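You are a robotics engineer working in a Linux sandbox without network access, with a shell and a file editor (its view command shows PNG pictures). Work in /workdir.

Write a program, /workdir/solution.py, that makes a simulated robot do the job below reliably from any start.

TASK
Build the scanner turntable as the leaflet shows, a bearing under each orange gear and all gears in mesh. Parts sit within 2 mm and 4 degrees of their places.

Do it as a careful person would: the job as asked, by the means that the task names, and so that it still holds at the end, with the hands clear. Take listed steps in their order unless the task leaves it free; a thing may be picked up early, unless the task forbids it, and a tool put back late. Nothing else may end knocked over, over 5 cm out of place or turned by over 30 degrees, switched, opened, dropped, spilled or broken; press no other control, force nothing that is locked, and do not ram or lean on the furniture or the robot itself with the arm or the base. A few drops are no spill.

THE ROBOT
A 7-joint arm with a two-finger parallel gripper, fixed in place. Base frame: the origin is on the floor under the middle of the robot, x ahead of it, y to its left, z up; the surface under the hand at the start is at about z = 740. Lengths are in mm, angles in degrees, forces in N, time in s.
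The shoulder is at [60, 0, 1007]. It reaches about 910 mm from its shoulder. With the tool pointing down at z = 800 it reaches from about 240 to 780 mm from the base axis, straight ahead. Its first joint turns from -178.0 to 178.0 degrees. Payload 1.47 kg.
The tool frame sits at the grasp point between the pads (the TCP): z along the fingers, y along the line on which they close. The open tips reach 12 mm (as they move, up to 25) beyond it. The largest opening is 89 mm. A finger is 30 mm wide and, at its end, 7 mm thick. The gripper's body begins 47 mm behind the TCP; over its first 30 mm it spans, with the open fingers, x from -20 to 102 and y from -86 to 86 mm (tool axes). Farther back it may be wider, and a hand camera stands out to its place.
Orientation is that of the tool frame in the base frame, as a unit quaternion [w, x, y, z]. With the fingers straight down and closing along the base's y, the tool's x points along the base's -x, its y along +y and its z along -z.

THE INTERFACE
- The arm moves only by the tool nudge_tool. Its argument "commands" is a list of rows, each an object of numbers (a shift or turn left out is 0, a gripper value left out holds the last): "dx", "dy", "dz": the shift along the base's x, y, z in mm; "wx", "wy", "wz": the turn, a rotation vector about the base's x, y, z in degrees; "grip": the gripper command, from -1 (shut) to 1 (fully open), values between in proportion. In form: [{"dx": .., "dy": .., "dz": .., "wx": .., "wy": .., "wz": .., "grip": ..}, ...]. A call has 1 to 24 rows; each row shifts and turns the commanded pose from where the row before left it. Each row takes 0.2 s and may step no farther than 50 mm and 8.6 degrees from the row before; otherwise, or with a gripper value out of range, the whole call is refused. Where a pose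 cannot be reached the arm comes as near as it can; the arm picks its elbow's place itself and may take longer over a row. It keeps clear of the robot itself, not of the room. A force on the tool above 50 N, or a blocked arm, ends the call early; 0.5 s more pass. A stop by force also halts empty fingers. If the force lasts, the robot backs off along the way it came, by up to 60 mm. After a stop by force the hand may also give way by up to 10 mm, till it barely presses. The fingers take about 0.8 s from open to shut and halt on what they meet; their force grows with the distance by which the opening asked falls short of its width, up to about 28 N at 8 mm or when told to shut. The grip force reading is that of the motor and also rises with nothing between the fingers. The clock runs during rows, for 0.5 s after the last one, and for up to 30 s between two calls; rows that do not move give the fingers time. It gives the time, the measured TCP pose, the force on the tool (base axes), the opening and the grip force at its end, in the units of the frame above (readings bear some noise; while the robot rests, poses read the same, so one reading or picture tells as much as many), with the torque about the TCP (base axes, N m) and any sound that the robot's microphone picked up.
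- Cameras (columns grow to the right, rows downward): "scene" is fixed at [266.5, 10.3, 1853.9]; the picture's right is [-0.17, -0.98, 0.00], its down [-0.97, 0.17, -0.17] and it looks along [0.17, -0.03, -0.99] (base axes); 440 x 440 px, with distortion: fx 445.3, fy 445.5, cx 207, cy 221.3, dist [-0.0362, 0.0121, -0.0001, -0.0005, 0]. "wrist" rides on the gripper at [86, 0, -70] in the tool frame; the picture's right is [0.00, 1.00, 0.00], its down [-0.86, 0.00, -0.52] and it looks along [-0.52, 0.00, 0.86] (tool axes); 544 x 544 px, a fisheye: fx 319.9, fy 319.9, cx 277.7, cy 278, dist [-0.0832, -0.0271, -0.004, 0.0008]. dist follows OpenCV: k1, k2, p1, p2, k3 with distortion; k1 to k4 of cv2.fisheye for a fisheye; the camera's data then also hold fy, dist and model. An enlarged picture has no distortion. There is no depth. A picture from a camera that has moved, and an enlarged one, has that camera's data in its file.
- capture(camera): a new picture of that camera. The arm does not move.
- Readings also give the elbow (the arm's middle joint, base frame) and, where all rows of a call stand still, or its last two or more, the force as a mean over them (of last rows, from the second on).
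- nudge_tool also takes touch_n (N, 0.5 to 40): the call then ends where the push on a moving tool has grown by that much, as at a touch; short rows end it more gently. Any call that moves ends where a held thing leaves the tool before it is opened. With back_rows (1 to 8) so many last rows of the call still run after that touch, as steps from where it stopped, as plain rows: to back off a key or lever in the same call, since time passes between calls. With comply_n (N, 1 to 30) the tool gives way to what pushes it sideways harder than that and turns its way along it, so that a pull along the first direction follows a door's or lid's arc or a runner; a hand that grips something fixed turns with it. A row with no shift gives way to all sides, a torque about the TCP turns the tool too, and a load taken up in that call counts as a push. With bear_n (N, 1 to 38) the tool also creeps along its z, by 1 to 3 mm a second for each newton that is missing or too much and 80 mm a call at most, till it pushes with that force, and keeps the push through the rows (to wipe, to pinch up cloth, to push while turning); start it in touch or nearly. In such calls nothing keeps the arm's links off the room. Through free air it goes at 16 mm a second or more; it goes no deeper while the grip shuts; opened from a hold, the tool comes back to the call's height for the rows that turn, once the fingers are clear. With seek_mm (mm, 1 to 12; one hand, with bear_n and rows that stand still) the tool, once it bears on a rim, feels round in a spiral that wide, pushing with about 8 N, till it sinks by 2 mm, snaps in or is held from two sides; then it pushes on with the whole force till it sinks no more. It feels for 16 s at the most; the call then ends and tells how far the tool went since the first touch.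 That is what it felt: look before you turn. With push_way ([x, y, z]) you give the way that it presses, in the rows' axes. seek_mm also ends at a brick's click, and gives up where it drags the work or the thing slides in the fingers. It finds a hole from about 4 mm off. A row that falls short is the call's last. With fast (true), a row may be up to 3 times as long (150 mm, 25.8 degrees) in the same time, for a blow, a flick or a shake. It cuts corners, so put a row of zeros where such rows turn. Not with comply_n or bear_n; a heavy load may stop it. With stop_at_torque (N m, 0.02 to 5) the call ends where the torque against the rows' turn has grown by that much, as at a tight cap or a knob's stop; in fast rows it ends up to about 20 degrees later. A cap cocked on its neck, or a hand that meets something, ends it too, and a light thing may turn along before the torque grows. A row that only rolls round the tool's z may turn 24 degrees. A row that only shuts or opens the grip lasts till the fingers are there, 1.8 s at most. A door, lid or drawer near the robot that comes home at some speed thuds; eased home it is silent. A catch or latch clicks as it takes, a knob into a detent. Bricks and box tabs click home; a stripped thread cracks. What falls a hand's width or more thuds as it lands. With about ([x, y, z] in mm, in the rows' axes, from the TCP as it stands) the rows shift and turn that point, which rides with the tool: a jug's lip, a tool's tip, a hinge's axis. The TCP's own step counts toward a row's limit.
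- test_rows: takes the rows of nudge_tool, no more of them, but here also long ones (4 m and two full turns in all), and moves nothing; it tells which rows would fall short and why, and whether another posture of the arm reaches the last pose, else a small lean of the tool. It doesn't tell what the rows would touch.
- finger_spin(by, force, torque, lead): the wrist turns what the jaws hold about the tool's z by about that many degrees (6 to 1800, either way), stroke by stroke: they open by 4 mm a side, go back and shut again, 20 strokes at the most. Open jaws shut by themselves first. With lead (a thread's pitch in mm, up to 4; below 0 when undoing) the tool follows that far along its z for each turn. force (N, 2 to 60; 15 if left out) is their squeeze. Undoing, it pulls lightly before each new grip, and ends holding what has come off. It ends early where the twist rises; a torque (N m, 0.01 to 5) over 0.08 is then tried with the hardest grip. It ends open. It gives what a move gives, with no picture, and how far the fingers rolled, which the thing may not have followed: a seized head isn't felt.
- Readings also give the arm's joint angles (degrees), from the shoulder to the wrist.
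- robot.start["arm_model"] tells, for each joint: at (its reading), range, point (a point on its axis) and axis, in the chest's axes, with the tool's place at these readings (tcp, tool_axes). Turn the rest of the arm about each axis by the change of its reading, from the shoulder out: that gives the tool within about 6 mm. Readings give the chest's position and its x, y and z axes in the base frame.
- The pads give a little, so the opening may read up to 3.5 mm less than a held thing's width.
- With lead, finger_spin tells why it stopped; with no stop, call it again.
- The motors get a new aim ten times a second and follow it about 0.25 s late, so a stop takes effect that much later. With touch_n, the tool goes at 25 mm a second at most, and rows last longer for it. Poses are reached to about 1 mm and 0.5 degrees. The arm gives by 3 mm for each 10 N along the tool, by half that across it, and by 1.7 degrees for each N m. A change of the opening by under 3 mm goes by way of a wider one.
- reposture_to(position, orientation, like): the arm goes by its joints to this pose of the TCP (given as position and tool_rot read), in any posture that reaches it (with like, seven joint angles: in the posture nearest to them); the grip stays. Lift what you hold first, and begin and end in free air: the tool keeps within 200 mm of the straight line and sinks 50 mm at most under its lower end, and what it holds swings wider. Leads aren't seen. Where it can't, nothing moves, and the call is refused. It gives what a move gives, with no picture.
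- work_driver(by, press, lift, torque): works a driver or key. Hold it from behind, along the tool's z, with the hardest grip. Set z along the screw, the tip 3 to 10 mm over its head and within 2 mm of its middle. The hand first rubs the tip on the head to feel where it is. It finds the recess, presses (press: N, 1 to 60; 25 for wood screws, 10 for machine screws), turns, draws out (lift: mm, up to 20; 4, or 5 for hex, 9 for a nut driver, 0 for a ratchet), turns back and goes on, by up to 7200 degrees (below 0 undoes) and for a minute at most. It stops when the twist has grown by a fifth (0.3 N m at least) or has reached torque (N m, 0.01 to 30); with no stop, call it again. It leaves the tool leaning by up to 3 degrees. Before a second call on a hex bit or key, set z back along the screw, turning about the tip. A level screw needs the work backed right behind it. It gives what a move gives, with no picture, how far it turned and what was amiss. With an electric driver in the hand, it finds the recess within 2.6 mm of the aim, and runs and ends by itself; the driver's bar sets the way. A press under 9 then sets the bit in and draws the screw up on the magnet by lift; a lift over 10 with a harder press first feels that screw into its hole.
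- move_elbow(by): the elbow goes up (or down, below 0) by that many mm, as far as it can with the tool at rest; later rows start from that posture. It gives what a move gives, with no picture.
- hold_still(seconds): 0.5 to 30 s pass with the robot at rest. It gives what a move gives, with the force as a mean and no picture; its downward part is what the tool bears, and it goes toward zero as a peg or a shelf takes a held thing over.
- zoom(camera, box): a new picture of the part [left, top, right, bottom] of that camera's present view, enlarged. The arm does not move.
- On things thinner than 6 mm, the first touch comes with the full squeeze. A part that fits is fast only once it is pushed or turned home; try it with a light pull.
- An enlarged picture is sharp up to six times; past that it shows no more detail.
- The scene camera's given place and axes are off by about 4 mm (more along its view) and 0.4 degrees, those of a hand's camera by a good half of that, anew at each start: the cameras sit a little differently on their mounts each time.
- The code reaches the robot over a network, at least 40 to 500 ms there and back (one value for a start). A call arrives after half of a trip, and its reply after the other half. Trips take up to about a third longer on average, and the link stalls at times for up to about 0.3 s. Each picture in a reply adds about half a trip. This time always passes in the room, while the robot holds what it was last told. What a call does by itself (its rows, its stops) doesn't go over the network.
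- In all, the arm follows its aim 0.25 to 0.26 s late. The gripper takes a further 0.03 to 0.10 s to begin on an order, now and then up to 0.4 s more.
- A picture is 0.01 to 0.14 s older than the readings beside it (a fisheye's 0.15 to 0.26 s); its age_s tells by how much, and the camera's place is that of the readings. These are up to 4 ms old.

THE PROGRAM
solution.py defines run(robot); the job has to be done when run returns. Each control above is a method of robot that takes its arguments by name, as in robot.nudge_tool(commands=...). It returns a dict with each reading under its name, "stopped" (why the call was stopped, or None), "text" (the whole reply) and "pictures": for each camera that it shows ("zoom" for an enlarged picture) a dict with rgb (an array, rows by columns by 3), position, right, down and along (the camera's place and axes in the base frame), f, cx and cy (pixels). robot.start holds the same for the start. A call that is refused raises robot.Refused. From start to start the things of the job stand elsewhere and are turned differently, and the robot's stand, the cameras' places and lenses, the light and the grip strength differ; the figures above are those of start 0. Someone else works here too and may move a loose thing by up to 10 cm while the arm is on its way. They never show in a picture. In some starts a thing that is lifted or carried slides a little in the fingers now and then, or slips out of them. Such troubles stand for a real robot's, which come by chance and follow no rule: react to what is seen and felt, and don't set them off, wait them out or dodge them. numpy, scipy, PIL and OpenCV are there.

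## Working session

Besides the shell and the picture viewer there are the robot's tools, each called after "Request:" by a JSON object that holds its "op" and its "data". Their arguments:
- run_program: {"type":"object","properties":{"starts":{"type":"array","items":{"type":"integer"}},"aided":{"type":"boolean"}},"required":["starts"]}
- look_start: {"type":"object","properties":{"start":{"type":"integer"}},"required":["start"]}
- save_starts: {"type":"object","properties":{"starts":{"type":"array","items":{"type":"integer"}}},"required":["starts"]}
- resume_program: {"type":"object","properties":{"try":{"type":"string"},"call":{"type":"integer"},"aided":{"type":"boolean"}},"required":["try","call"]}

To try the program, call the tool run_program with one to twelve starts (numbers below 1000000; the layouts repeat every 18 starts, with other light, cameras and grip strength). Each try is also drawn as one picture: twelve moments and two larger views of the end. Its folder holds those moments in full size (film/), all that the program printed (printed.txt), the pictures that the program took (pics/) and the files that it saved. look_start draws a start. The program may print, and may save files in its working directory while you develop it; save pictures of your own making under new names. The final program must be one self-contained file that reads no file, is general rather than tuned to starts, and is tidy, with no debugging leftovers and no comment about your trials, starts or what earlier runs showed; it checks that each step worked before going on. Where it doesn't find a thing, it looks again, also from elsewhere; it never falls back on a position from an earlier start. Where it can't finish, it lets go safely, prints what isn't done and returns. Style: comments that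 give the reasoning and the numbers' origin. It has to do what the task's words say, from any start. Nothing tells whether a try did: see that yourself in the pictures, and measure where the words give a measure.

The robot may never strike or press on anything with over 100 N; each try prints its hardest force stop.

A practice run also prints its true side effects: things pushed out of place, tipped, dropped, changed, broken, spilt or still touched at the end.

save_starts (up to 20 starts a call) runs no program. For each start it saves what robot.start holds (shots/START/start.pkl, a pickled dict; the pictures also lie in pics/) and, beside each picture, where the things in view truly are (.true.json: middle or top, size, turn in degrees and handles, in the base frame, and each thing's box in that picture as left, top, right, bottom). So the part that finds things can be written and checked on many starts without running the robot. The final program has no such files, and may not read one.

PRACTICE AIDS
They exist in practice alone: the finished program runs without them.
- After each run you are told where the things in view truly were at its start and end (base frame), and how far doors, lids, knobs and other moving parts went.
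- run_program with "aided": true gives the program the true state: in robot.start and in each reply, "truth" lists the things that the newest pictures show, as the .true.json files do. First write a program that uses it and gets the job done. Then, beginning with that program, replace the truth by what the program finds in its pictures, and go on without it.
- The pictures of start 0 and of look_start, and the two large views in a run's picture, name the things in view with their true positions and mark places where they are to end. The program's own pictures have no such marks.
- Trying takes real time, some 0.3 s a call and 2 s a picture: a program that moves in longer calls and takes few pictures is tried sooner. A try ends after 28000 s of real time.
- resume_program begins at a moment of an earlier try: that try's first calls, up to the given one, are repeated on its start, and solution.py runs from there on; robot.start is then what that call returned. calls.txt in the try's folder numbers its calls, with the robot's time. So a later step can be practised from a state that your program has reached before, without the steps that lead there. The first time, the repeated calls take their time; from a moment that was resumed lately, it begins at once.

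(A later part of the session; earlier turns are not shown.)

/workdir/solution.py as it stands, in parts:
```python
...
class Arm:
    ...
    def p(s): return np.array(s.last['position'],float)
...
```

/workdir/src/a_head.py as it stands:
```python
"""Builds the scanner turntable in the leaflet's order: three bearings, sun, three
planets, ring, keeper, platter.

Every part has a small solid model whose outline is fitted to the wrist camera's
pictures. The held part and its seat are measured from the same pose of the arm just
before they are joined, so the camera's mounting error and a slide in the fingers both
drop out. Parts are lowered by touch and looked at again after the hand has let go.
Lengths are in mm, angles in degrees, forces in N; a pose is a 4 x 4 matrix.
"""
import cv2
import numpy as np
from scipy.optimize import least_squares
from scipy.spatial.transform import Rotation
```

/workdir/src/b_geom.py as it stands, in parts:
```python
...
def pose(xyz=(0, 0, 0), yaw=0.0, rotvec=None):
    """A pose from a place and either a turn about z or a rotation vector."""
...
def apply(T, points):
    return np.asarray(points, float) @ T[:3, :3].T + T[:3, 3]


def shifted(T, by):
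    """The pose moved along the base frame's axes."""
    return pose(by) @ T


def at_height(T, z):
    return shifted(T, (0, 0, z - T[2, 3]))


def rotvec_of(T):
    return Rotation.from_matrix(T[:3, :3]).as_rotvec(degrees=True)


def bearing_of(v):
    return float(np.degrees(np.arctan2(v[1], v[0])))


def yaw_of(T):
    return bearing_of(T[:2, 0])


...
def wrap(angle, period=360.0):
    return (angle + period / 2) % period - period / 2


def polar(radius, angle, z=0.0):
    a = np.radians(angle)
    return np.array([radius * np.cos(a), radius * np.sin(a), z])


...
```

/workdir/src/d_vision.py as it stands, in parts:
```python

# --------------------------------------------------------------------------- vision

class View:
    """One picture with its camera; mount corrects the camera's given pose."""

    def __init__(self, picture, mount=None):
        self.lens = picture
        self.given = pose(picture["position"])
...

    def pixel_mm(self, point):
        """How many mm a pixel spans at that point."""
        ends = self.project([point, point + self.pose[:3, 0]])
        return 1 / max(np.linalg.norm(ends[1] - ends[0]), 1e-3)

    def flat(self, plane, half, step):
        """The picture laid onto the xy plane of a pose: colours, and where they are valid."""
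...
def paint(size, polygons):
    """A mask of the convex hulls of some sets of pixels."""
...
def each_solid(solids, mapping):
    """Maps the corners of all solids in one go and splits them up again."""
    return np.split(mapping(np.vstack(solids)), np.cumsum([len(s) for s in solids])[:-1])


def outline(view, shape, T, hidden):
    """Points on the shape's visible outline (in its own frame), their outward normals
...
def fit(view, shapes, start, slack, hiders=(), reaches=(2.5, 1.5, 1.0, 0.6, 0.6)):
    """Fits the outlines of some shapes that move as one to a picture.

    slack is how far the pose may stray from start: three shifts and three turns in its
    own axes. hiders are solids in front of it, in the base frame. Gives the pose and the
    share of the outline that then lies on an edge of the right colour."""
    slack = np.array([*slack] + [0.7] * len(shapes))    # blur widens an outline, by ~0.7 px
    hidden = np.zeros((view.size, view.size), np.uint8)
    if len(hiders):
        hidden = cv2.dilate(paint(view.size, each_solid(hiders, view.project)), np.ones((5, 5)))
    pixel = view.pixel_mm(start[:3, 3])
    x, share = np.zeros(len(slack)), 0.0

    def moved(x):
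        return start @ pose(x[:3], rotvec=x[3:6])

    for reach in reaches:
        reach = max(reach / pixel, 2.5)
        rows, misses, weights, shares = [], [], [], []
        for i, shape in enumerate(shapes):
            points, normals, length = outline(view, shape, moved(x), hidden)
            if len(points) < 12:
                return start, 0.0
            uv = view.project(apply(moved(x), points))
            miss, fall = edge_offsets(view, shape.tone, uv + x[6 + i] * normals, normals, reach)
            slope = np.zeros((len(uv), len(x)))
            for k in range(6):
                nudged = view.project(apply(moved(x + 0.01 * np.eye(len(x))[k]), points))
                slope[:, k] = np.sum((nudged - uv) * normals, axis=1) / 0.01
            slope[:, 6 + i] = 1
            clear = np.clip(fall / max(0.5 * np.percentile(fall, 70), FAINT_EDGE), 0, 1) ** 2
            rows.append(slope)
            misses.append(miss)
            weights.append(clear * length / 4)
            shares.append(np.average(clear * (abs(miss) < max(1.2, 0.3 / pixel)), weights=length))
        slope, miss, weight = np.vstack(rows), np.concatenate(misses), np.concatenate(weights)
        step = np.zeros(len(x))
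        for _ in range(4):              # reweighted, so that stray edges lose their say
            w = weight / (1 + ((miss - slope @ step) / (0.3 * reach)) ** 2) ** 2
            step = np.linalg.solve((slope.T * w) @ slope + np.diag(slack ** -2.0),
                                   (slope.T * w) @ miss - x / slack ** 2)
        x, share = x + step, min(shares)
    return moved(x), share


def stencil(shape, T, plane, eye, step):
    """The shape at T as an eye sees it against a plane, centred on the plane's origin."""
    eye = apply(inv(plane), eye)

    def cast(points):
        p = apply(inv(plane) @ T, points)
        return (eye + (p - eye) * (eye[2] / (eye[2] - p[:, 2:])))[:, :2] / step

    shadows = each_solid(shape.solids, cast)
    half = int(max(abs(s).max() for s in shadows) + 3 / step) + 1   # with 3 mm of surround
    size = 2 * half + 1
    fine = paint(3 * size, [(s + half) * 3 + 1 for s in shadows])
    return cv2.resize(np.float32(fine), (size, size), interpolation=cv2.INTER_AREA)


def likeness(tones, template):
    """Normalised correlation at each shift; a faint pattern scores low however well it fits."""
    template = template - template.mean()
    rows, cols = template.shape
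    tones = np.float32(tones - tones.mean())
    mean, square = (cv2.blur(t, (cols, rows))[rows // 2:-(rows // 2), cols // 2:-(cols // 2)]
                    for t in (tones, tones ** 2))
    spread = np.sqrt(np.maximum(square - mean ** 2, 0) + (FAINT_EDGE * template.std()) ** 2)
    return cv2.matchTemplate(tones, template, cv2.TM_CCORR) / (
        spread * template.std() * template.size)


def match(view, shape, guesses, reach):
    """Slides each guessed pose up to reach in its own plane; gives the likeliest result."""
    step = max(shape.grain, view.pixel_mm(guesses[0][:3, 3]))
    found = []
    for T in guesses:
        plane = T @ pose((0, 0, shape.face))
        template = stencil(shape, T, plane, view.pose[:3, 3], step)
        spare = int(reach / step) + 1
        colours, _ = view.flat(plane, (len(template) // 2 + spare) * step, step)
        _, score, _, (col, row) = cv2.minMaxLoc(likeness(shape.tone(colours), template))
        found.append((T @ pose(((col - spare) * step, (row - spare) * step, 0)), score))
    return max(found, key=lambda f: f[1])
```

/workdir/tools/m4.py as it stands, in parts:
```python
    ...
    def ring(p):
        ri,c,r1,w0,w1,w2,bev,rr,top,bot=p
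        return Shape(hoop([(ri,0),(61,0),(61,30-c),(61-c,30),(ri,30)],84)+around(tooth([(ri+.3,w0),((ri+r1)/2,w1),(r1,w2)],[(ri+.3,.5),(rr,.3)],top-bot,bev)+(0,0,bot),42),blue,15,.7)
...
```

View /workdir/view/a.png

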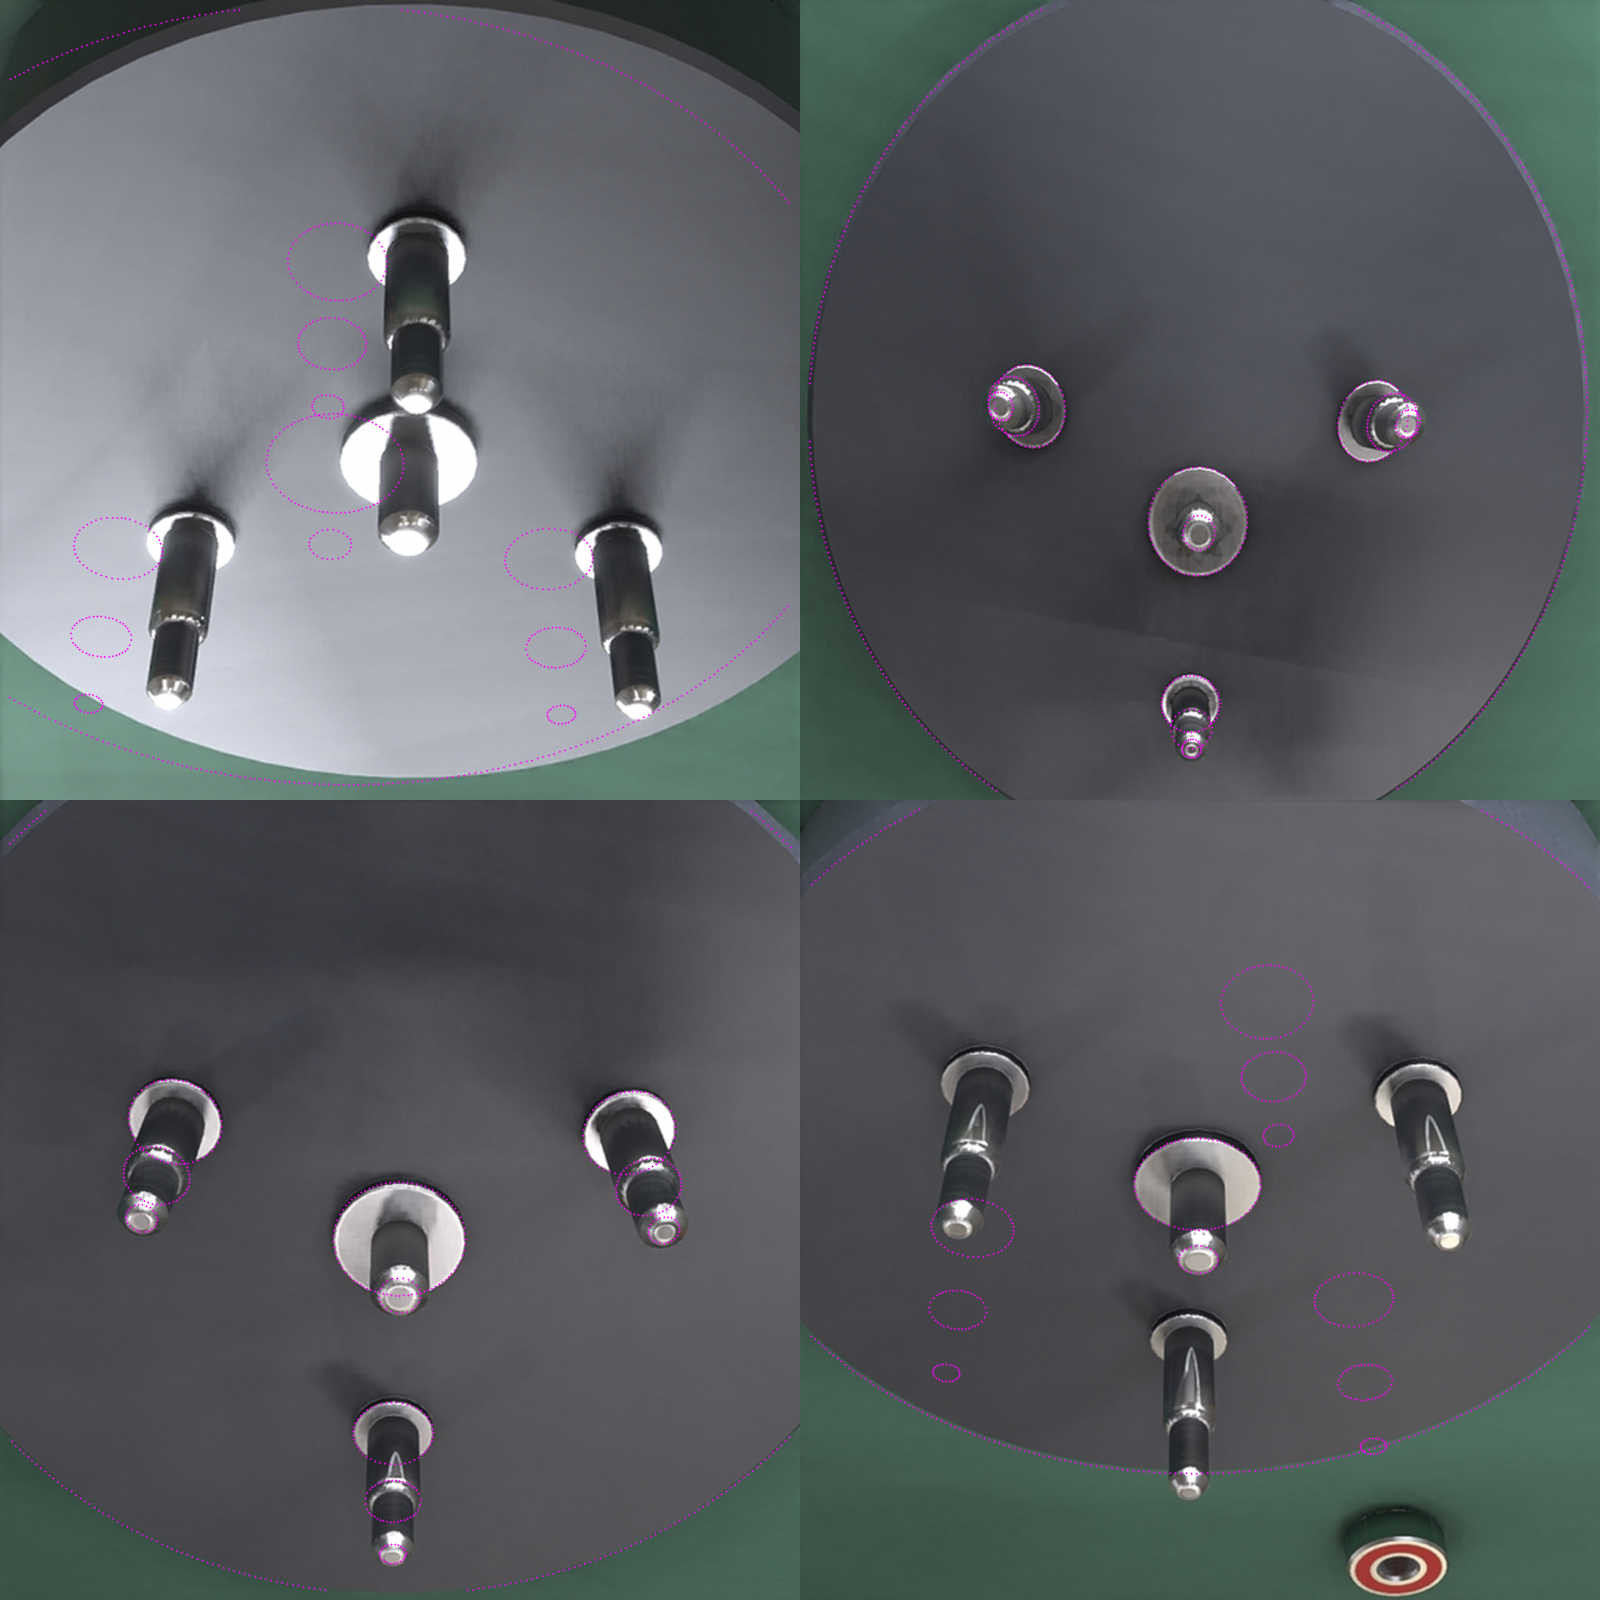

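View /workdir/view/b.png

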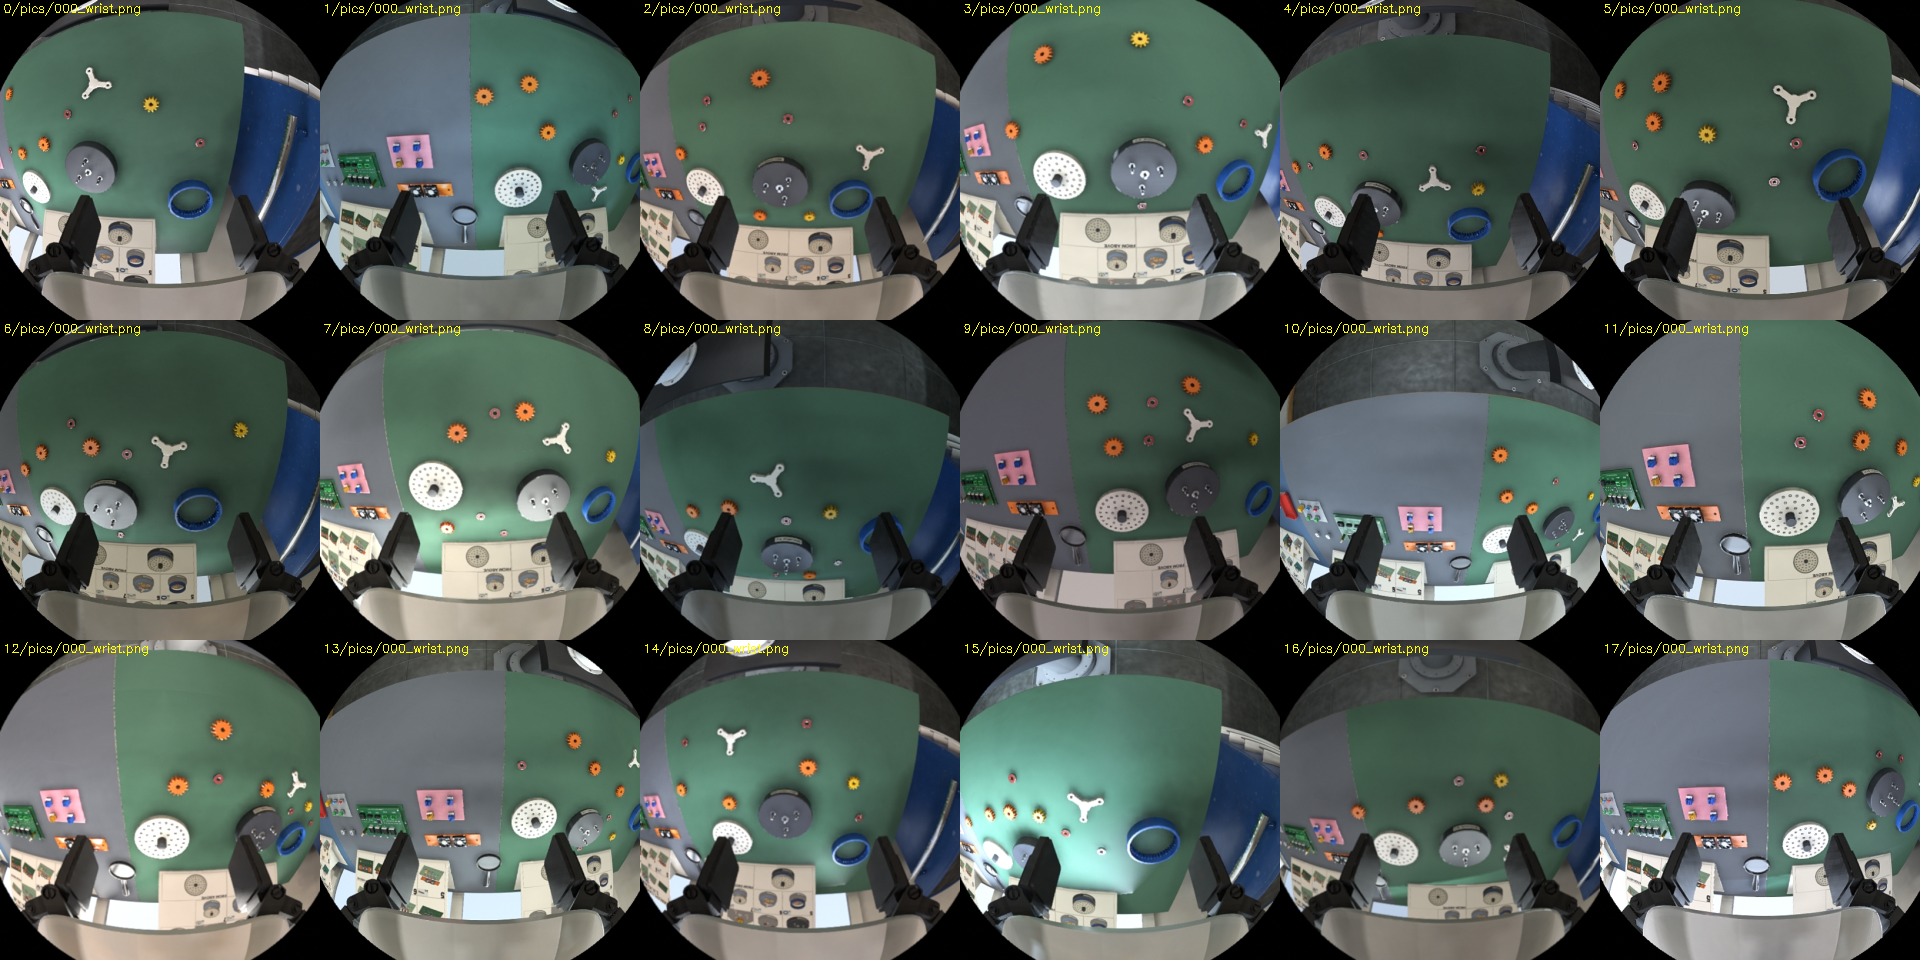

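```bash
cd /workdir; cat > src/c_kit.py <<'E'

# -------------------------------------------------------------------------- the kit
# Sizes are measured from close-ups. A part's frame is in the middle of its underside.

TABLE = 740.0               # the work surface, from the robot's description
BASE_RADIUS = 70.0
DECK = 34.0                 # over the table: the base's top face, on which the ring rests,
WASHER = 35.0               # the washers that carry the bearings and the sun,
SHOULDER = 50.5             # the step in each pin that carries the keeper,
PIN_TOP = 60.0              # and the pins' tips
SUN_TEETH, PLANET_TEETH, RING_TEETH = 12, 15, 42
PIN_CIRCLE = 2.5 * (SUN_TEETH + PLANET_TEETH) / 2       # the gears have a module of 2.5
PINS = [polar(PIN_CIRCLE, 120 * k) for k in range(3)]
MIDDLE = np.zeros(3)


# A tone turns colour logarithms into one number that is higher on a part than around it.
# Most are clipped so that shading within the part makes no edge.

def red(c):
    return np.clip(c[..., 0] - c[..., 1], 0.0, 1.0)


def warm(c):
    return np.clip(c[..., 0] - c[..., 2], 0.0, 0.9)


def blue(c):
    return np.clip(c[..., 2] - c[..., 1], 0.0, 0.5)


def white(c):
    return c.min(axis=-1)


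def black(c):
    return -c[..., 1]


def not_green(c):
    return np.minimum((c[..., 0] + c[..., 2]) / 2 - c[..., 1], 0.1)


def lathe(profile, sides=32, at=MIDDLE):
    """The corners of a convex solid of revolution; profile lists (radius, height)."""
    return np.array([polar(r, 360 * k / sides, z) for r, z in profile for k in range(sides)]) + at


def around(solid, count):
    return [apply(pose(yaw=360 * k / count), solid) for k in range(count)]


def hoop(profile, sides):
    """A hollow solid of revolution, as convex segments."""
    return around([polar(r, a, z) for r, z in profile for a in (0, 360 / sides)], sides)


def block(xs, ys, zs):
    return np.array([(x, y, z) for x in xs for y in ys for z in zs], float)


def teeth(count, flank, ridge_end, height):
    """Teeth with flanks of (radius, half width); their last 2 mm taper to a ridge."""
    ridge = [block([r], (-0.35, 0.35), (0, height)) for r in (flank[0][0], ridge_end)]
    return around(np.vstack([block([r], (-w, w), (2, height - 2)) for r, w in flank] + ridge), count)


@dataclass(eq=False)
class Shape:
    """What is looked for in a picture: a union of convex solids of one tone."""
    solids: list
    tone: Callable
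    face: float             # the height at which most of its outline lies
    period: float = 0.0     # it looks the same after this turn; 0 if it is round
    screens: tuple = ()     # solids that may stand in front of it

    @property
    def extent(self):
        return max(np.hypot(s[:, 0], s[:, 1]).max() for s in self.solids)

    def turns(self, spacing):
        """The turns worth trying, so that its rim moves by spacing from one to the next."""
        count = max(1, int(np.ceil(np.radians(self.period) * self.extent / spacing)))
        return [pose(yaw=wrap(self.period * k / count, self.period or 360)) for k in range(count)]


@dataclass(eq=False)
class Kind:
    """A sort of part: how it looks, how it is gripped and where it goes."""
    name: str
    radius: float
    height: float
    shape: Shape                # for measuring it
    rough: Shape = None         # for spotting it from afar, if shape is too fine for that
    hollow: bool = False        # whether one can see through it
    places: tuple = (MIDDLE,)   # its seats on the base
    seat: float = 0.0           # the height of its underside there, over the table
    entry: float = 0.0          # the height at which it first meets what guides it
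    grip_width: float = 0.0
    grip_height: float = 0.0    # of the fingertips over its underside
    grip_offset: float = 0.0    # of the grip's middle from its own, along the closing line
    grip_lines: tuple = tuple(range(0, 360, 10))    # the closing line's good directions
    release: float = 8.0        # how much wider the fingers open in its seat

    def __post_init__(self):
        self.rough = self.rough or self.shape
        self.body = (self.shape.solids if self.hollow
                     else [lathe([(self.radius, 0), (self.radius, self.height)])])


POSTS = ([lathe([(4, WASHER), (4, SHOULDER), (3, PIN_TOP - 1)], 12, p) for p in PINS]
         + [lathe([(4, WASHER), (4, 48)], 12)])


def washers(places):
    """The bright steel washers at some of the base's seats."""
    return Shape([lathe([(6 if p.any() else 9, WASHER)], 24, p) for p in places],
                 white, WASHER, 120, POSTS)


BASE = Kind("base", BASE_RADIUS, DECK, washers(PINS + [MIDDLE]),
            rough=Shape([lathe([(BASE_RADIUS, DECK - 2)], 64)], not_green, DECK - 2))
# Steel mirrors the mat, so a bearing is measured by its red seal.
BEARING = Kind("bearing", 11, 7, Shape(hoop([(6.15, 7), (9.35, 7)], 36), red, 7),
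               places=PINS, seat=WASHER, entry=PIN_TOP, grip_width=22, grip_height=1)
# The sun is gripped across two gaps, and high, so that the fingers stay over the bearings.
SUN = Kind("sun gear", 17.3, 14,
           Shape([lathe([(12.1, 0), (12.1, 14)])]
                 + teeth(SUN_TEETH, [(11.8, 1.7), (14.2, 1.9), (15.8, 1.45), (17.3, 0.55)], 15.7, 14),
                 warm, 10, 360 / SUN_TEETH),
           seat=WASHER, entry=49, grip_width=33.5, grip_height=8,
           grip_lines=range(15, 360, 30), release=6)
# With an odd count of teeth, one pad bears on a tooth and the other across a gap.
PLANET = Kind("planet gear", 21, 14,
              Shape([lathe([(15.8, 0), (15.8, 14)])]
                    + teeth(PLANET_TEETH, [(15.5, 1.9), (17.9, 1.9), (19.5, 1.45), (21, 0.6)], 19.4, 14),
                    warm, 10, 360 / PLANET_TEETH),
              places=PINS, seat=WASHER, entry=52, grip_width=41.6, grip_height=3.5,
              grip_lines=range(0, 360, 12), release=6)
# The ring is wider than the gripper opens: its wall is pinched, above the teeth.
RING = Kind("ring gear", 61, 30,
            Shape(hoop([(55.1, 0), (61, 0), (61, 28.6), (59.6, 30), (55.1, 30)], 2 * RING_TEETH)
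                  + teeth(RING_TEETH, [(55.4, 3.5), (52.6, 2.3), (50.2, 0.9)], 51.8, 16.5),
                  blue, 15, 360 / RING_TEETH),
            hollow=True, seat=DECK, entry=50, grip_width=7.3, grip_height=18.5, grip_offset=57.3)
# One finger goes into the fork of two of the keeper's arms, the other onto the third's end.
KEEPER = Kind("keeper", 42, 9,
              Shape([lathe([(12, 0), (12, 8.5)])] + [lathe([(8, 0), (8, 9)], 24, p) for p in PINS]
                    + around(block((0, 30), (-6, 6), (0, 8.5)), 3), white, 7, 120),
              hollow=True, seat=SHOULDER, entry=PIN_TOP, grip_width=57.3, grip_height=1,
              grip_offset=13.1, grip_lines=(0, 120, 240), release=5)
# The platter is measured by its 44 printed rings. Its skirt goes 7 mm down over the ring.
PLATTER = Kind("platter", 67, 12,
               Shape([lathe([(3.15, 12)], 16, polar(r, 360 * k / n))
                      for r, n in ((23.4, 8), (39, 12), (54.6, 24)) for k in range(n)],
                     black, 12, 90, [lathe([(12, 12), (12, 36)], 16)]),
               rough=Shape(hoop([(12, 12), (67, 12)], 48), white, 12),
               seat=DECK + 30 - 7, entry=DECK + 30, grip_width=24, grip_height=16)
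KINDS = (PLATTER, BASE, RING, KEEPER, PLANET, SUN, BEARING)     # the easiest to spot first
LEAFLET_ORDER = (BEARING, SUN, PLANET, RING, KEEPER, PLATTER)


@dataclass(eq=False)
class Part:
    kind: Kind
    pose: np.ndarray        # in the robot's frame while loose, in the base's once seated

    def solids(self, frame=np.eye(4)):
        return [apply(frame @ self.pose, s) for s in self.kind.body]

E
python3 - <<'E'
s=open('/workdir/src/a_head.py').read()
s=s.replace('import cv2\n','from dataclasses import dataclass\nfrom typing import Callable\n\nimport cv2\n')
s+='''
class Setback(Exception):
    """A step did not work out; it may be worth another attempt."""


class Slipped(Setback):
    """The fingers no longer hold the part."""

'''
open('/workdir/src/a_head.py','w').write(s)
s=open('/workdir/src/d_vision.py').read()
s=s.replace('''- vision

''','''- vision

LENS_RIM = 60       # degrees off its axis beyond which the fisheye is black
FAINT_EDGE = 0.06   # a step in tone that grain and shading do not reach


''')
s=s.replace('''    hidden = np.zeros((view.size, view.size), np.uint8)
    if len(hiders):
        hidden = cv2.dilate(paint(view.size, each_solid(hiders, view.project)), np.ones((5, 5)))
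''','''    hidden = [view.mask([*hiders, *(apply(start, s) for s in shape.screens)]) for shape in shapes]
''').replace("outline(view, shape, moved(x), hidden)","outline(view, shape, moved(x), hidden[i])")
s=s.replace('''    def pixel_mm(self, point):''','''    def mask(self, solids):
        """The pixels that some solids cover, and two more all round."""
        corners = each_solid(solids, self.project) if len(solids) else []
        return cv2.dilate(paint(self.size, corners), np.ones((5, 5)))

    def pixel_mm(self, point):''')
s=s.replace('''            if len(points) < 12:
                return start, 0.0
''','''            if len(points) < 12:
                continue
''').replace('''            shares.append(np.average(clear * (abs(miss) < max(1.2, 0.3 / pixel)), weights=length))
''','''            agreed += np.sum(length * clear * (abs(miss) < max(1.2, 0.35 / pixel)))
            total += np.sum(length)
        if not rows:
            return start, 0.0
''').replace("rows, misses, weights, shares = [], [], [], []","rows, misses, weights, agreed, total = [], [], [], 0.0, 0.0").replace("x + step, min(shares)","x + step, agreed / total")
s=s.replace('''    fine = paint(3 * size, [(s + half) * 3 + 1 for s in shadows])
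    return cv2.resize(np.float32(fine), (size, size), interpolation=cv2.INTER_AREA)
''','''
    def smooth(shadows):
        fine = paint(3 * size, [(s + half) * 3 + 1 for s in shadows])
        return cv2.resize(np.float32(fine), (size, size), interpolation=cv2.INTER_AREA)

    return smooth(shadows), smooth(each_solid(shape.screens, cast) if shape.screens else [])
''')
s=s.replace('''    """The shape at T as an eye sees it against a plane, centred on the plane's origin."""''','''    """The shape at T, and its screens, as an eye sees them against a plane, centred on
    the plane's origin."""''').replace("3 / step) + 1   # with 3 mm of surround","SURROUND / step) + 1")
s=s.replace("do not reach\n","do not reach\nSURROUND = 4.0      # the width of background that a shape is compared with\n")
i=s.index('def likeness'); j=s.index('def match')
s=s[:i]+'''def likeness(tones, template, screened, step):
    """Normalised correlation at each shift, over the shape and a band around it.
    A faint pattern scores low however well it fits."""
    band = cv2.distanceTransform(np.uint8(template < 0.5), cv2.DIST_L2, 3) <= SURROUND / step
    weight = np.float32(band * (1 - screened))
    weight /= weight.sum()
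    template = template - np.sum(weight * template)
    contrast = np.sqrt(np.sum(weight * template ** 2)) + 1e-6
    tones = np.float32(tones - tones.mean())
    mean, square = (cv2.matchTemplate(t, weight, cv2.TM_CCORR) for t in (tones, tones ** 2))
    spread = np.sqrt(np.maximum(square - mean ** 2, 0) + (2 * FAINT_EDGE * contrast) ** 2)
    return cv2.matchTemplate(tones, weight * template, cv2.TM_CCORR) / (spread * contrast)


def match(view, shape, guesses, reach):
    """Slides each guessed pose up to reach in its own plane; gives the likeliest result."""
    step = max(0.3 + shape.extent / 150, view.pixel_mm(guesses[0][:3, 3]))
    spare, found = int(reach / step) + 1, []
    for T in guesses:
        plane = guesses[0] @ pose((0, 0, shape.face))
        template, screened = stencil(shape, T, plane, view.pose[:3, 3], step)
        colours, _ = view.flat(plane, (len(template) // 2 + spare) * step, step)
        scores = likeness(shape.tone(colours), template, screened, step)
        _, score, _, (col, row) = cv2.minMaxLoc(scores)
        found.append((shifted(T, plane[:3, :2] @ [col - spare, row - spare] * step), score))
    return max(found, key=lambda f: f[1])


def spot(view, shape, centre, half, count):
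    """The likeliest places of a shape that stands level at the height of centre, up to
    half away from it."""
    step = max(0.8, shape.extent / 30)
    plane = pose(centre) @ pose((0, 0, shape.face))
    colours, valid = view.flat(plane, half + shape.extent + SURROUND, step)
    tones, overhead, scores = shape.tone(colours), apply(plane, (0, 0, 1e5)), []
    for turn in shape.turns(6):
        template, screened = stencil(shape, pose(centre) @ turn, plane, overhead, step)
        scores.append(np.pad(likeness(tones, template, screened, step), len(template) // 2))
    best, found = np.max(scores, axis=0) * valid, []
    for _ in range(count):
        _, score, _, cell = cv2.minMaxLoc(best)
        cv2.circle(best, cell, int(1.5 * shape.extent / step), 0, -1)
        found.append((pose(centre) @ pose([*(np.subtract(cell, len(best) // 2) * step), 0]), score))
    return found

'''
open('/workdir/src/d_vision.py','w').write(s)
E
cat > src/e_arm.py <<'E'

# -------------------------------------------------------------------------- the arm

DOWN = pose(rotvec=(180, 0, 0))     # fingers down, the wrist camera on the side of +x
ARM_ROOT = np.array([60.0, 0.0, 1007.0])
FULL_OPENING = 88.8
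CAMERA = np.array([86.0, 0.0, -70.0])       # in the tool's frame


def tip_depth(opening):
    """How far the fingertips reach beyond the TCP; the linkage swings them out as they
    close. Found by touching the table at these openings."""
    return float(np.interp(opening, (0, 8, 22, 33, 44, 58, 71, 89),
                           (24.4, 25, 25.3, 24.7, 23.5, 21.4, 18.5, 12.3)))


def finger_solids(opening):
    """Both fingers in the tool's frame: a thin blade, twice as thick from 18 mm up."""
    tip, pad = tip_depth(opening), opening / 2
    return [block((-15, 15), (side * pad, side * (pad + thick)), (tip - low, tip - high))
            for side in (-1, 1) for thick, low, high in ((7, 0, 18), (14, 18, 45))]


def heading(point):
    """The direction in which the arm points to get there."""
    return bearing_of(np.asarray(point)[:2] - ARM_ROOT[:2])


def attitude(T):
    """A tool pose's lean (a level rotation vector) and yaw. The yaw is unwrapped about
    the arm's heading, where joint 7 reads zero, so that a blend of two attitudes never
    takes that joint through its end."""
    lean = Rotation.align_vectors([T[:3, 2]], [(0, 0, -1)])[0].as_rotvec(degrees=True)
    ahead = heading(T[:3, 3])
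    return np.array([*lean[:2], ahead + wrap(yaw_of(pose(rotvec=-lean) @ T) - ahead)])


def wrist_turn(T):
    return attitude(T)[2] - heading(T[:3, 3])


def reachable(T):
    """By the arm's model, the wrist is 247 mm behind the TCP and 76 mm aside, and the
    straight arm is 649 mm long; joint 7 ends at 175. Both get a margin."""
    flange = T[:3, 3] - 247 * T[:3, 2] - ARM_ROOT
    along = flange @ T[:3, 2]
    across = np.linalg.norm(flange - along * T[:3, 2])
    return 150 < np.hypot(along, across - 76) < 638 and abs(wrist_turn(T)) < 163


class Arm:
    """Moves the tool to absolute poses by means of relative rows."""

    def __init__(self, robot):
        self.robot = robot
        self.held = None        # the width of what the fingers hold
        self.read(robot.start)
        self.aim = self.pose    # where the rows so far have sent the tool

    def read(self, reply):
        w, x, y, z = reply["tool_rot"]
        self.pose = pose(reply["position"],
                         rotvec=Rotation.from_quat([x, y, z, w]).as_rotvec(degrees=True))
        self.force = np.array(reply["ft_force"], float)
        self.opening = reply["width"]
        self.joints = reply["joint angles"]

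    def send(self, rows, **options):
        reply = self.robot.nudge_tool(commands=rows, **options)
        self.read(reply)
        return reply["stopped"]

    def check_hold(self):
        if self.held and self.opening < self.held - 3.5:    # the pads give by up to 3.5 mm
            self.held = None
            raise Slipped("the part slipped out of the fingers")

    def unwind(self, target):
        """Goes by the joints into the plain posture: elbow up, joint 7 mid-range."""
        x, y, z, w = Rotation.from_matrix(target[:3, :3]).as_quat()
        try:
            self.read(self.robot.reposture_to(
                position=target[:3, 3].tolist(), orientation=[w, x, y, z],
                like=[heading(target[:3, 3]), -10, 0, 110, 0, 75, 0]))
            self.aim = target
        except self.robot.Refused:
            self.move(target)

    def move(self, target, step=40.0, touch=None, rest=0):
        """Goes straight to target, step mm to a row, and then rests for some rows.
        With touch it stops at a push of that many N, and tells whether it did."""
        begin, end = (np.r_[T[:3, 3], attitude(T)] for T in (self.aim, target))
        way = end - begin
        count = int(np.ceil(max(np.linalg.norm(way[:3]) / step, np.linalg.norm(way[3:]) / 8, 1)))

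        def at(part):
            v = begin + part * way
            return pose(v[:3], rotvec=(v[3], v[4], 0)) @ pose(yaw=v[5]) @ DOWN

        path = [at(min(k / count, 1)) for k in range(count + rest + 1)]
        rows = [dict(zip(("dx", "dy", "dz", "wx", "wy", "wz"),
                         map(float, [*(b - a)[:3, 3], *rotvec_of(b @ inv(a))])))
                for a, b in zip(path, path[1:])]
        options = {"touch_n": touch} if touch else {}
        stopped = None
        while rows and not stopped:
            stopped, rows = self.send(rows[:24], **options), rows[24:]
        self.aim = target
        if stopped:     # the robot's aim is then as far along the way as the tool got
            got = np.r_[self.pose[:3, 3], attitude(self.pose)] - begin
            self.aim = at(np.clip(got @ way / max(way @ way, 1e-9), 0, 1))
        error = inv(self.aim) @ self.pose
        short = np.linalg.norm(error[:3, 3]) > 5 or np.linalg.norm(rotvec_of(error)) > 3
        if short:
            self.aim = self.pose
        elif not stopped and np.linalg.norm(self.force) < 2:
            # Each landing scatters by half a millimetre; a quarter of it trims the drift.
            self.aim = self.aim @ pose(error[:3, 3] / 4, rotvec=rotvec_of(error) / 4)
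        if stopped and self.held:
            self.rest(3)    # emptied fingers need a moment to shut
        self.check_hold()
        if short or (stopped and not touch):
            raise Setback(f"the arm did not get there ({stopped or 'out of reach'})")
        return bool(stopped)

    def rest(self, rows):
        """Stands still; the force is then a mean over those rows."""
        self.send([{}] * rows)

    def rise_to(self, z, step=20.0):
        if self.aim[2, 3] < z - 1:
            self.move(at_height(self.aim, z), step)

    def open(self, opening):
        self.held = None
        self.send([{"grip": float(np.clip(2 * opening / FULL_OPENING - 1, -1, 1))}])

    def shut(self):
        self.send([{"grip": -1}])

    def fingers(self):
        return [apply(self.pose, s) for s in finger_solids(self.opening)]

E
cat > tools/build.sh <<'E'
#!/bin/bash
cd /workdir; cat src/[a-h]_*.py > solution.py
for f in "$@"; do cat $f >> solution.py; done
python3 -m py_compile solution.py
E
chmod +x tools/build.sh
cat > tools/dev_survey.py <<'E'
import pickle
def run(robot):
    arm=Arm(robot); out=[]
    P=[(400,-30),(400,10),(400,50),(590,40),(590,10),(590,-20)]
    for i,(r,a) in enumerate(P):
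        T=pose(ARM_ROOT+polar(r,a,43),a)@DOWN
        if i==0: arm.unwind(T); arm.rest(1)
        else: arm.move(T,rest=2)
        print(np.round(arm.joints),end=' ')
        out.append(robot.capture(camera='wrist')['pictures']['wrist'])
        if i in(0,2): out.append(robot.capture(camera='scene')['pictures']['scene'])
    pickle.dump(out,open('survey.pkl','wb'))
    if abs(robot.start['position'][0]-415.2)<.2:
        arm.open(22)
        for t in (0,8,16,24,32,-16):
            T=pose((400,-170,780))@DOWN@pose(rotvec=(0,t,0))
            arm.move(at_height(T,850)); arm.move(T); arm.move(at_height(T,750),1,3); print(t,arm.pose[2,3]-740,arm.pose[:3,2].round(2)); arm.rise_to(850)
E
tools/build.sh tools/dev_survey.py
```

```text
(no output)
```

Request:
{"op": "run_program", "data": {"starts": [0,15,16], "aided": true}}

```text
start 0: the program ran to its end; ended at 70 s after 40 calls; force stops 0; side effects: none; picture: runs/010_start0/film.png
truly, at the start (base frame, mm): turntable base middle [569.0, 20.0, 770.0], turned 88.0 degrees; ball bearing middle [507.0, 290.0, 743.0], turned 14.0 degrees; planet gear middle [308.0, -276.0, 747.0], turned -132.0 degrees; ball bearing middle [511.0, -325.0, 743.0], turned 72.0 degrees; planet gear middle [524.0, -244.0, 747.0], turned 104.0 degrees; ball bearing middle [425.0, -25.0, 743.0], turned -30.0 degrees; planet gear middle [499.0, -124.0, 747.0], turned 174.0 degrees; sun gear middle [416.0, 179.0, 747.0], turned 13.0 degrees; ring gear middle [676.0, 279.0, 755.0], turned 176.0 degrees; gear keeper middle [362.0, 63.0, 744.0], turned -13.0 degrees; turntable platter middle [658.0, -235.0, 758.0], turned 20.0 degrees
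truly, at the end (base frame, mm): turntable base middle [569.0, 20.0, 770.0], turned 88.0 degrees; ball bearing middle [507.0, 290.0, 743.0], turned 14.0 degrees; planet gear middle [308.0, -276.0, 747.0], turned -132.0 degrees; ball bearing middle [511.0, -325.0, 743.0], turned 72.0 degrees; planet gear middle [524.0, -244.0, 747.0], turned 104.0 degrees; ball bearing middle [425.0, -25.0, 743.0], turned -30.0 degrees; planet gear middle [499.0, -124.0, 747.0], turned 174.0 degrees; sun gear middle [416.0, 179.0, 747.0], turned 13.0 degrees; ring gear middle [676.0, 279.0, 755.0], turned 176.0 degrees; gear keeper middle [362.0, 63.0, 744.0], turned -13.0 degrees; turntable platter middle [658.0, -235.0, 758.0], turned 20.0 degrees; stepper driver middle [516.0, -469.0, 756.0], turned -93.0 degrees; stepper driver middle [564.0, -470.0, 756.0], turned -86.0 degrees; antistatic pad middle [540.0, -500.0, 742.0], turned -90.0 degrees; stepper driver middle [518.0, -528.0, 756.0], turned -96.0 degrees; stepper driver middle [563.0, -530.0, 756.0], turned -83.0 degrees
[-30. -15.  -0. 119.  -0.  76.   0.] [-10. -16.  17. 119.   5.  76.  -4.] [  8. -20.  36. 119.  12.  78. -10.] [ 14.  27.  37.  72. -16.  86.   9.] [ -9.  25.  26.  73. -11.  85.   6.] [-29.  24.  12.  72.  -5.  84.   3.] 0 25.299999999999955 [-0.  0. -1.]
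8 27.200000000000045 [ 0.14 -0.   -0.99]
16 28.299999999999955 [ 0.28  0.   -0.96]
24 29.299999999999955 [ 0.41  0.   -0.91]
32 29.5 [ 0.53  0.   -0.85]
-16 28.5 [-0.28  0.   -0.96]

start 15: the program ran to its end; ended at 21 s after 15 calls; force stops 0; side effects: none; picture: runs/010_start15/film.png
truly, at the start (base frame, mm): turntable base middle [666.0, 45.0, 770.0], turned -6.0 degrees; ball bearing middle [430.0, 50.0, 743.0], turned 75.0 degrees; planet gear middle [529.0, -75.0, 747.0], turned -137.0 degrees; ball bearing middle [633.0, 239.0, 743.0], turned 146.0 degrees; planet gear middle [519.0, 13.0, 747.0], turned 87.0 degrees; ball bearing middle [576.0, 158.0, 743.0], turned 130.0 degrees; planet gear middle [567.0, -233.0, 747.0], turned 176.0 degrees; sun gear middle [527.0, 101.0, 747.0], turned -114.0 degrees; ring gear middle [594.0, 362.0, 755.0], turned 36.0 degrees; gear keeper middle [494.0, 208.0, 744.0], turned 139.0 degrees; turntable platter middle [700.0, -140.0, 758.0], turned 6.0 degrees
truly, at the end (base frame, mm): turntable base middle [666.0, 45.0, 770.0], turned -6.0 degrees; ball bearing middle [430.0, 50.0, 743.0], turned 75.0 degrees; planet gear middle [529.0, -75.0, 747.0], turned -137.0 degrees; ball bearing middle [633.0, 239.0, 743.0], turned 146.0 degrees; planet gear middle [519.0, 13.0, 747.0], turned 87.0 degrees; ball bearing middle [576.0, 158.0, 743.0], turned 130.0 degrees; planet gear middle [567.0, -233.0, 747.0], turned 176.0 degrees; sun gear middle [527.0, 101.0, 747.0], turned -114.0 degrees; ring gear middle [594.0, 362.0, 755.0], turned 36.0 degrees; gear keeper middle [494.0, 208.0, 744.0], turned 139.0 degrees; turntable platter middle [700.0, -140.0, 758.0], turned 6.0 degrees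; stepper driver middle [614.0, -370.0, 756.0], turned -86.0 degrees; stepper driver middle [566.0, -369.0, 756.0], turned -93.0 degrees; fan bridge middle [715.0, -380.0, 747.0], turned -87.0 degrees; antistatic pad middle [590.0, -400.0, 742.0], turned -90.0 degrees; stepper driver middle [613.0, -430.0, 756.0], turned -83.0 degrees
[-28. -16.  -1. 120.  -0.  76.   0.] [-11. -16.  18. 119.   6.  76.  -5.] [  9. -19.  35. 119.  11.  77. -10.] [ 15.  27.  36.  72. -16.  86.   9.] [ -8.  25.  26.  72. -11.  85.   6.] [-30.  24.  15.  72.  -6.  84.   4.]

start 16: the program ran to its end; ended at 17 s after 15 calls; force stops 0; side effects: none; picture: runs/010_start16/film.png
truly, at the start (base frame, mm): turntable base middle [663.0, 94.0, 770.0], turned -88.0 degrees; ball bearing middle [801.0, 275.0, 743.0], turned 10.0 degrees; planet gear middle [536.0, 136.0, 747.0], turned 170.0 degrees; ball bearing middle [476.0, 69.0, 743.0], turned -63.0 degrees; planet gear middle [537.0, -29.0, 747.0], turned 115.0 degrees; ball bearing middle [571.0, 205.0, 743.0], turned -132.0 degrees; planet gear middle [558.0, -190.0, 747.0], turned -28.0 degrees; sun gear middle [471.0, 166.0, 747.0], turned 57.0 degrees; ring gear middle [640.0, 444.0, 755.0], turned 175.0 degrees; gear keeper middle [707.0, 254.0, 744.0], turned 12.0 degrees; turntable platter middle [690.0, -106.0, 758.0], turned 6.0 degrees
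truly, at the end (base frame, mm): turntable base middle [663.0, 94.0, 770.0], turned -88.0 degrees; ball bearing middle [801.0, 275.0, 743.0], turned 10.0 degrees; planet gear middle [536.0, 136.0, 747.0], turned 170.0 degrees; ball bearing middle [476.0, 69.0, 743.0], turned -63.0 degrees; planet gear middle [537.0, -29.0, 747.0], turned 115.0 degrees; ball bearing middle [571.0, 205.0, 743.0], turned -132.0 degrees; planet gear middle [558.0, -190.0, 747.0], turned -28.0 degrees; sun gear middle [471.0, 166.0, 747.0], turned 57.0 degrees; ring gear middle [640.0, 444.0, 755.0], turned 175.0 degrees; gear keeper middle [707.0, 254.0, 744.0], turned 12.0 degrees; turntable platter middle [690.0, -106.0, 758.0], turned 6.0 degrees; stepper driver middle [616.0, -319.0, 756.0], turned -93.0 degrees; stepper driver middle [664.0, -320.0, 756.0], turned -86.0 degrees; stepper driver middle [618.0, -378.0, 756.0], turned -96.0 degrees; antistatic pad middle [640.0, -350.0, 742.0], turned -90.0 degrees; stepper driver middle [663.0, -380.0, 756.0], turned -83.0 degrees
[-30. -15.  -0. 119.  -0.  76.   0.] [-10. -16.  17. 119.   5.  76.  -4.] [  8. -20.  36. 119.  12.  78. -10.] [ 14.  28.  37.  72. -16.  86.   9.] [ -9.  25.  27.  72. -11.  85.   6.] [-29.  24.  12.  72.  -5.  84.   3.]
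```

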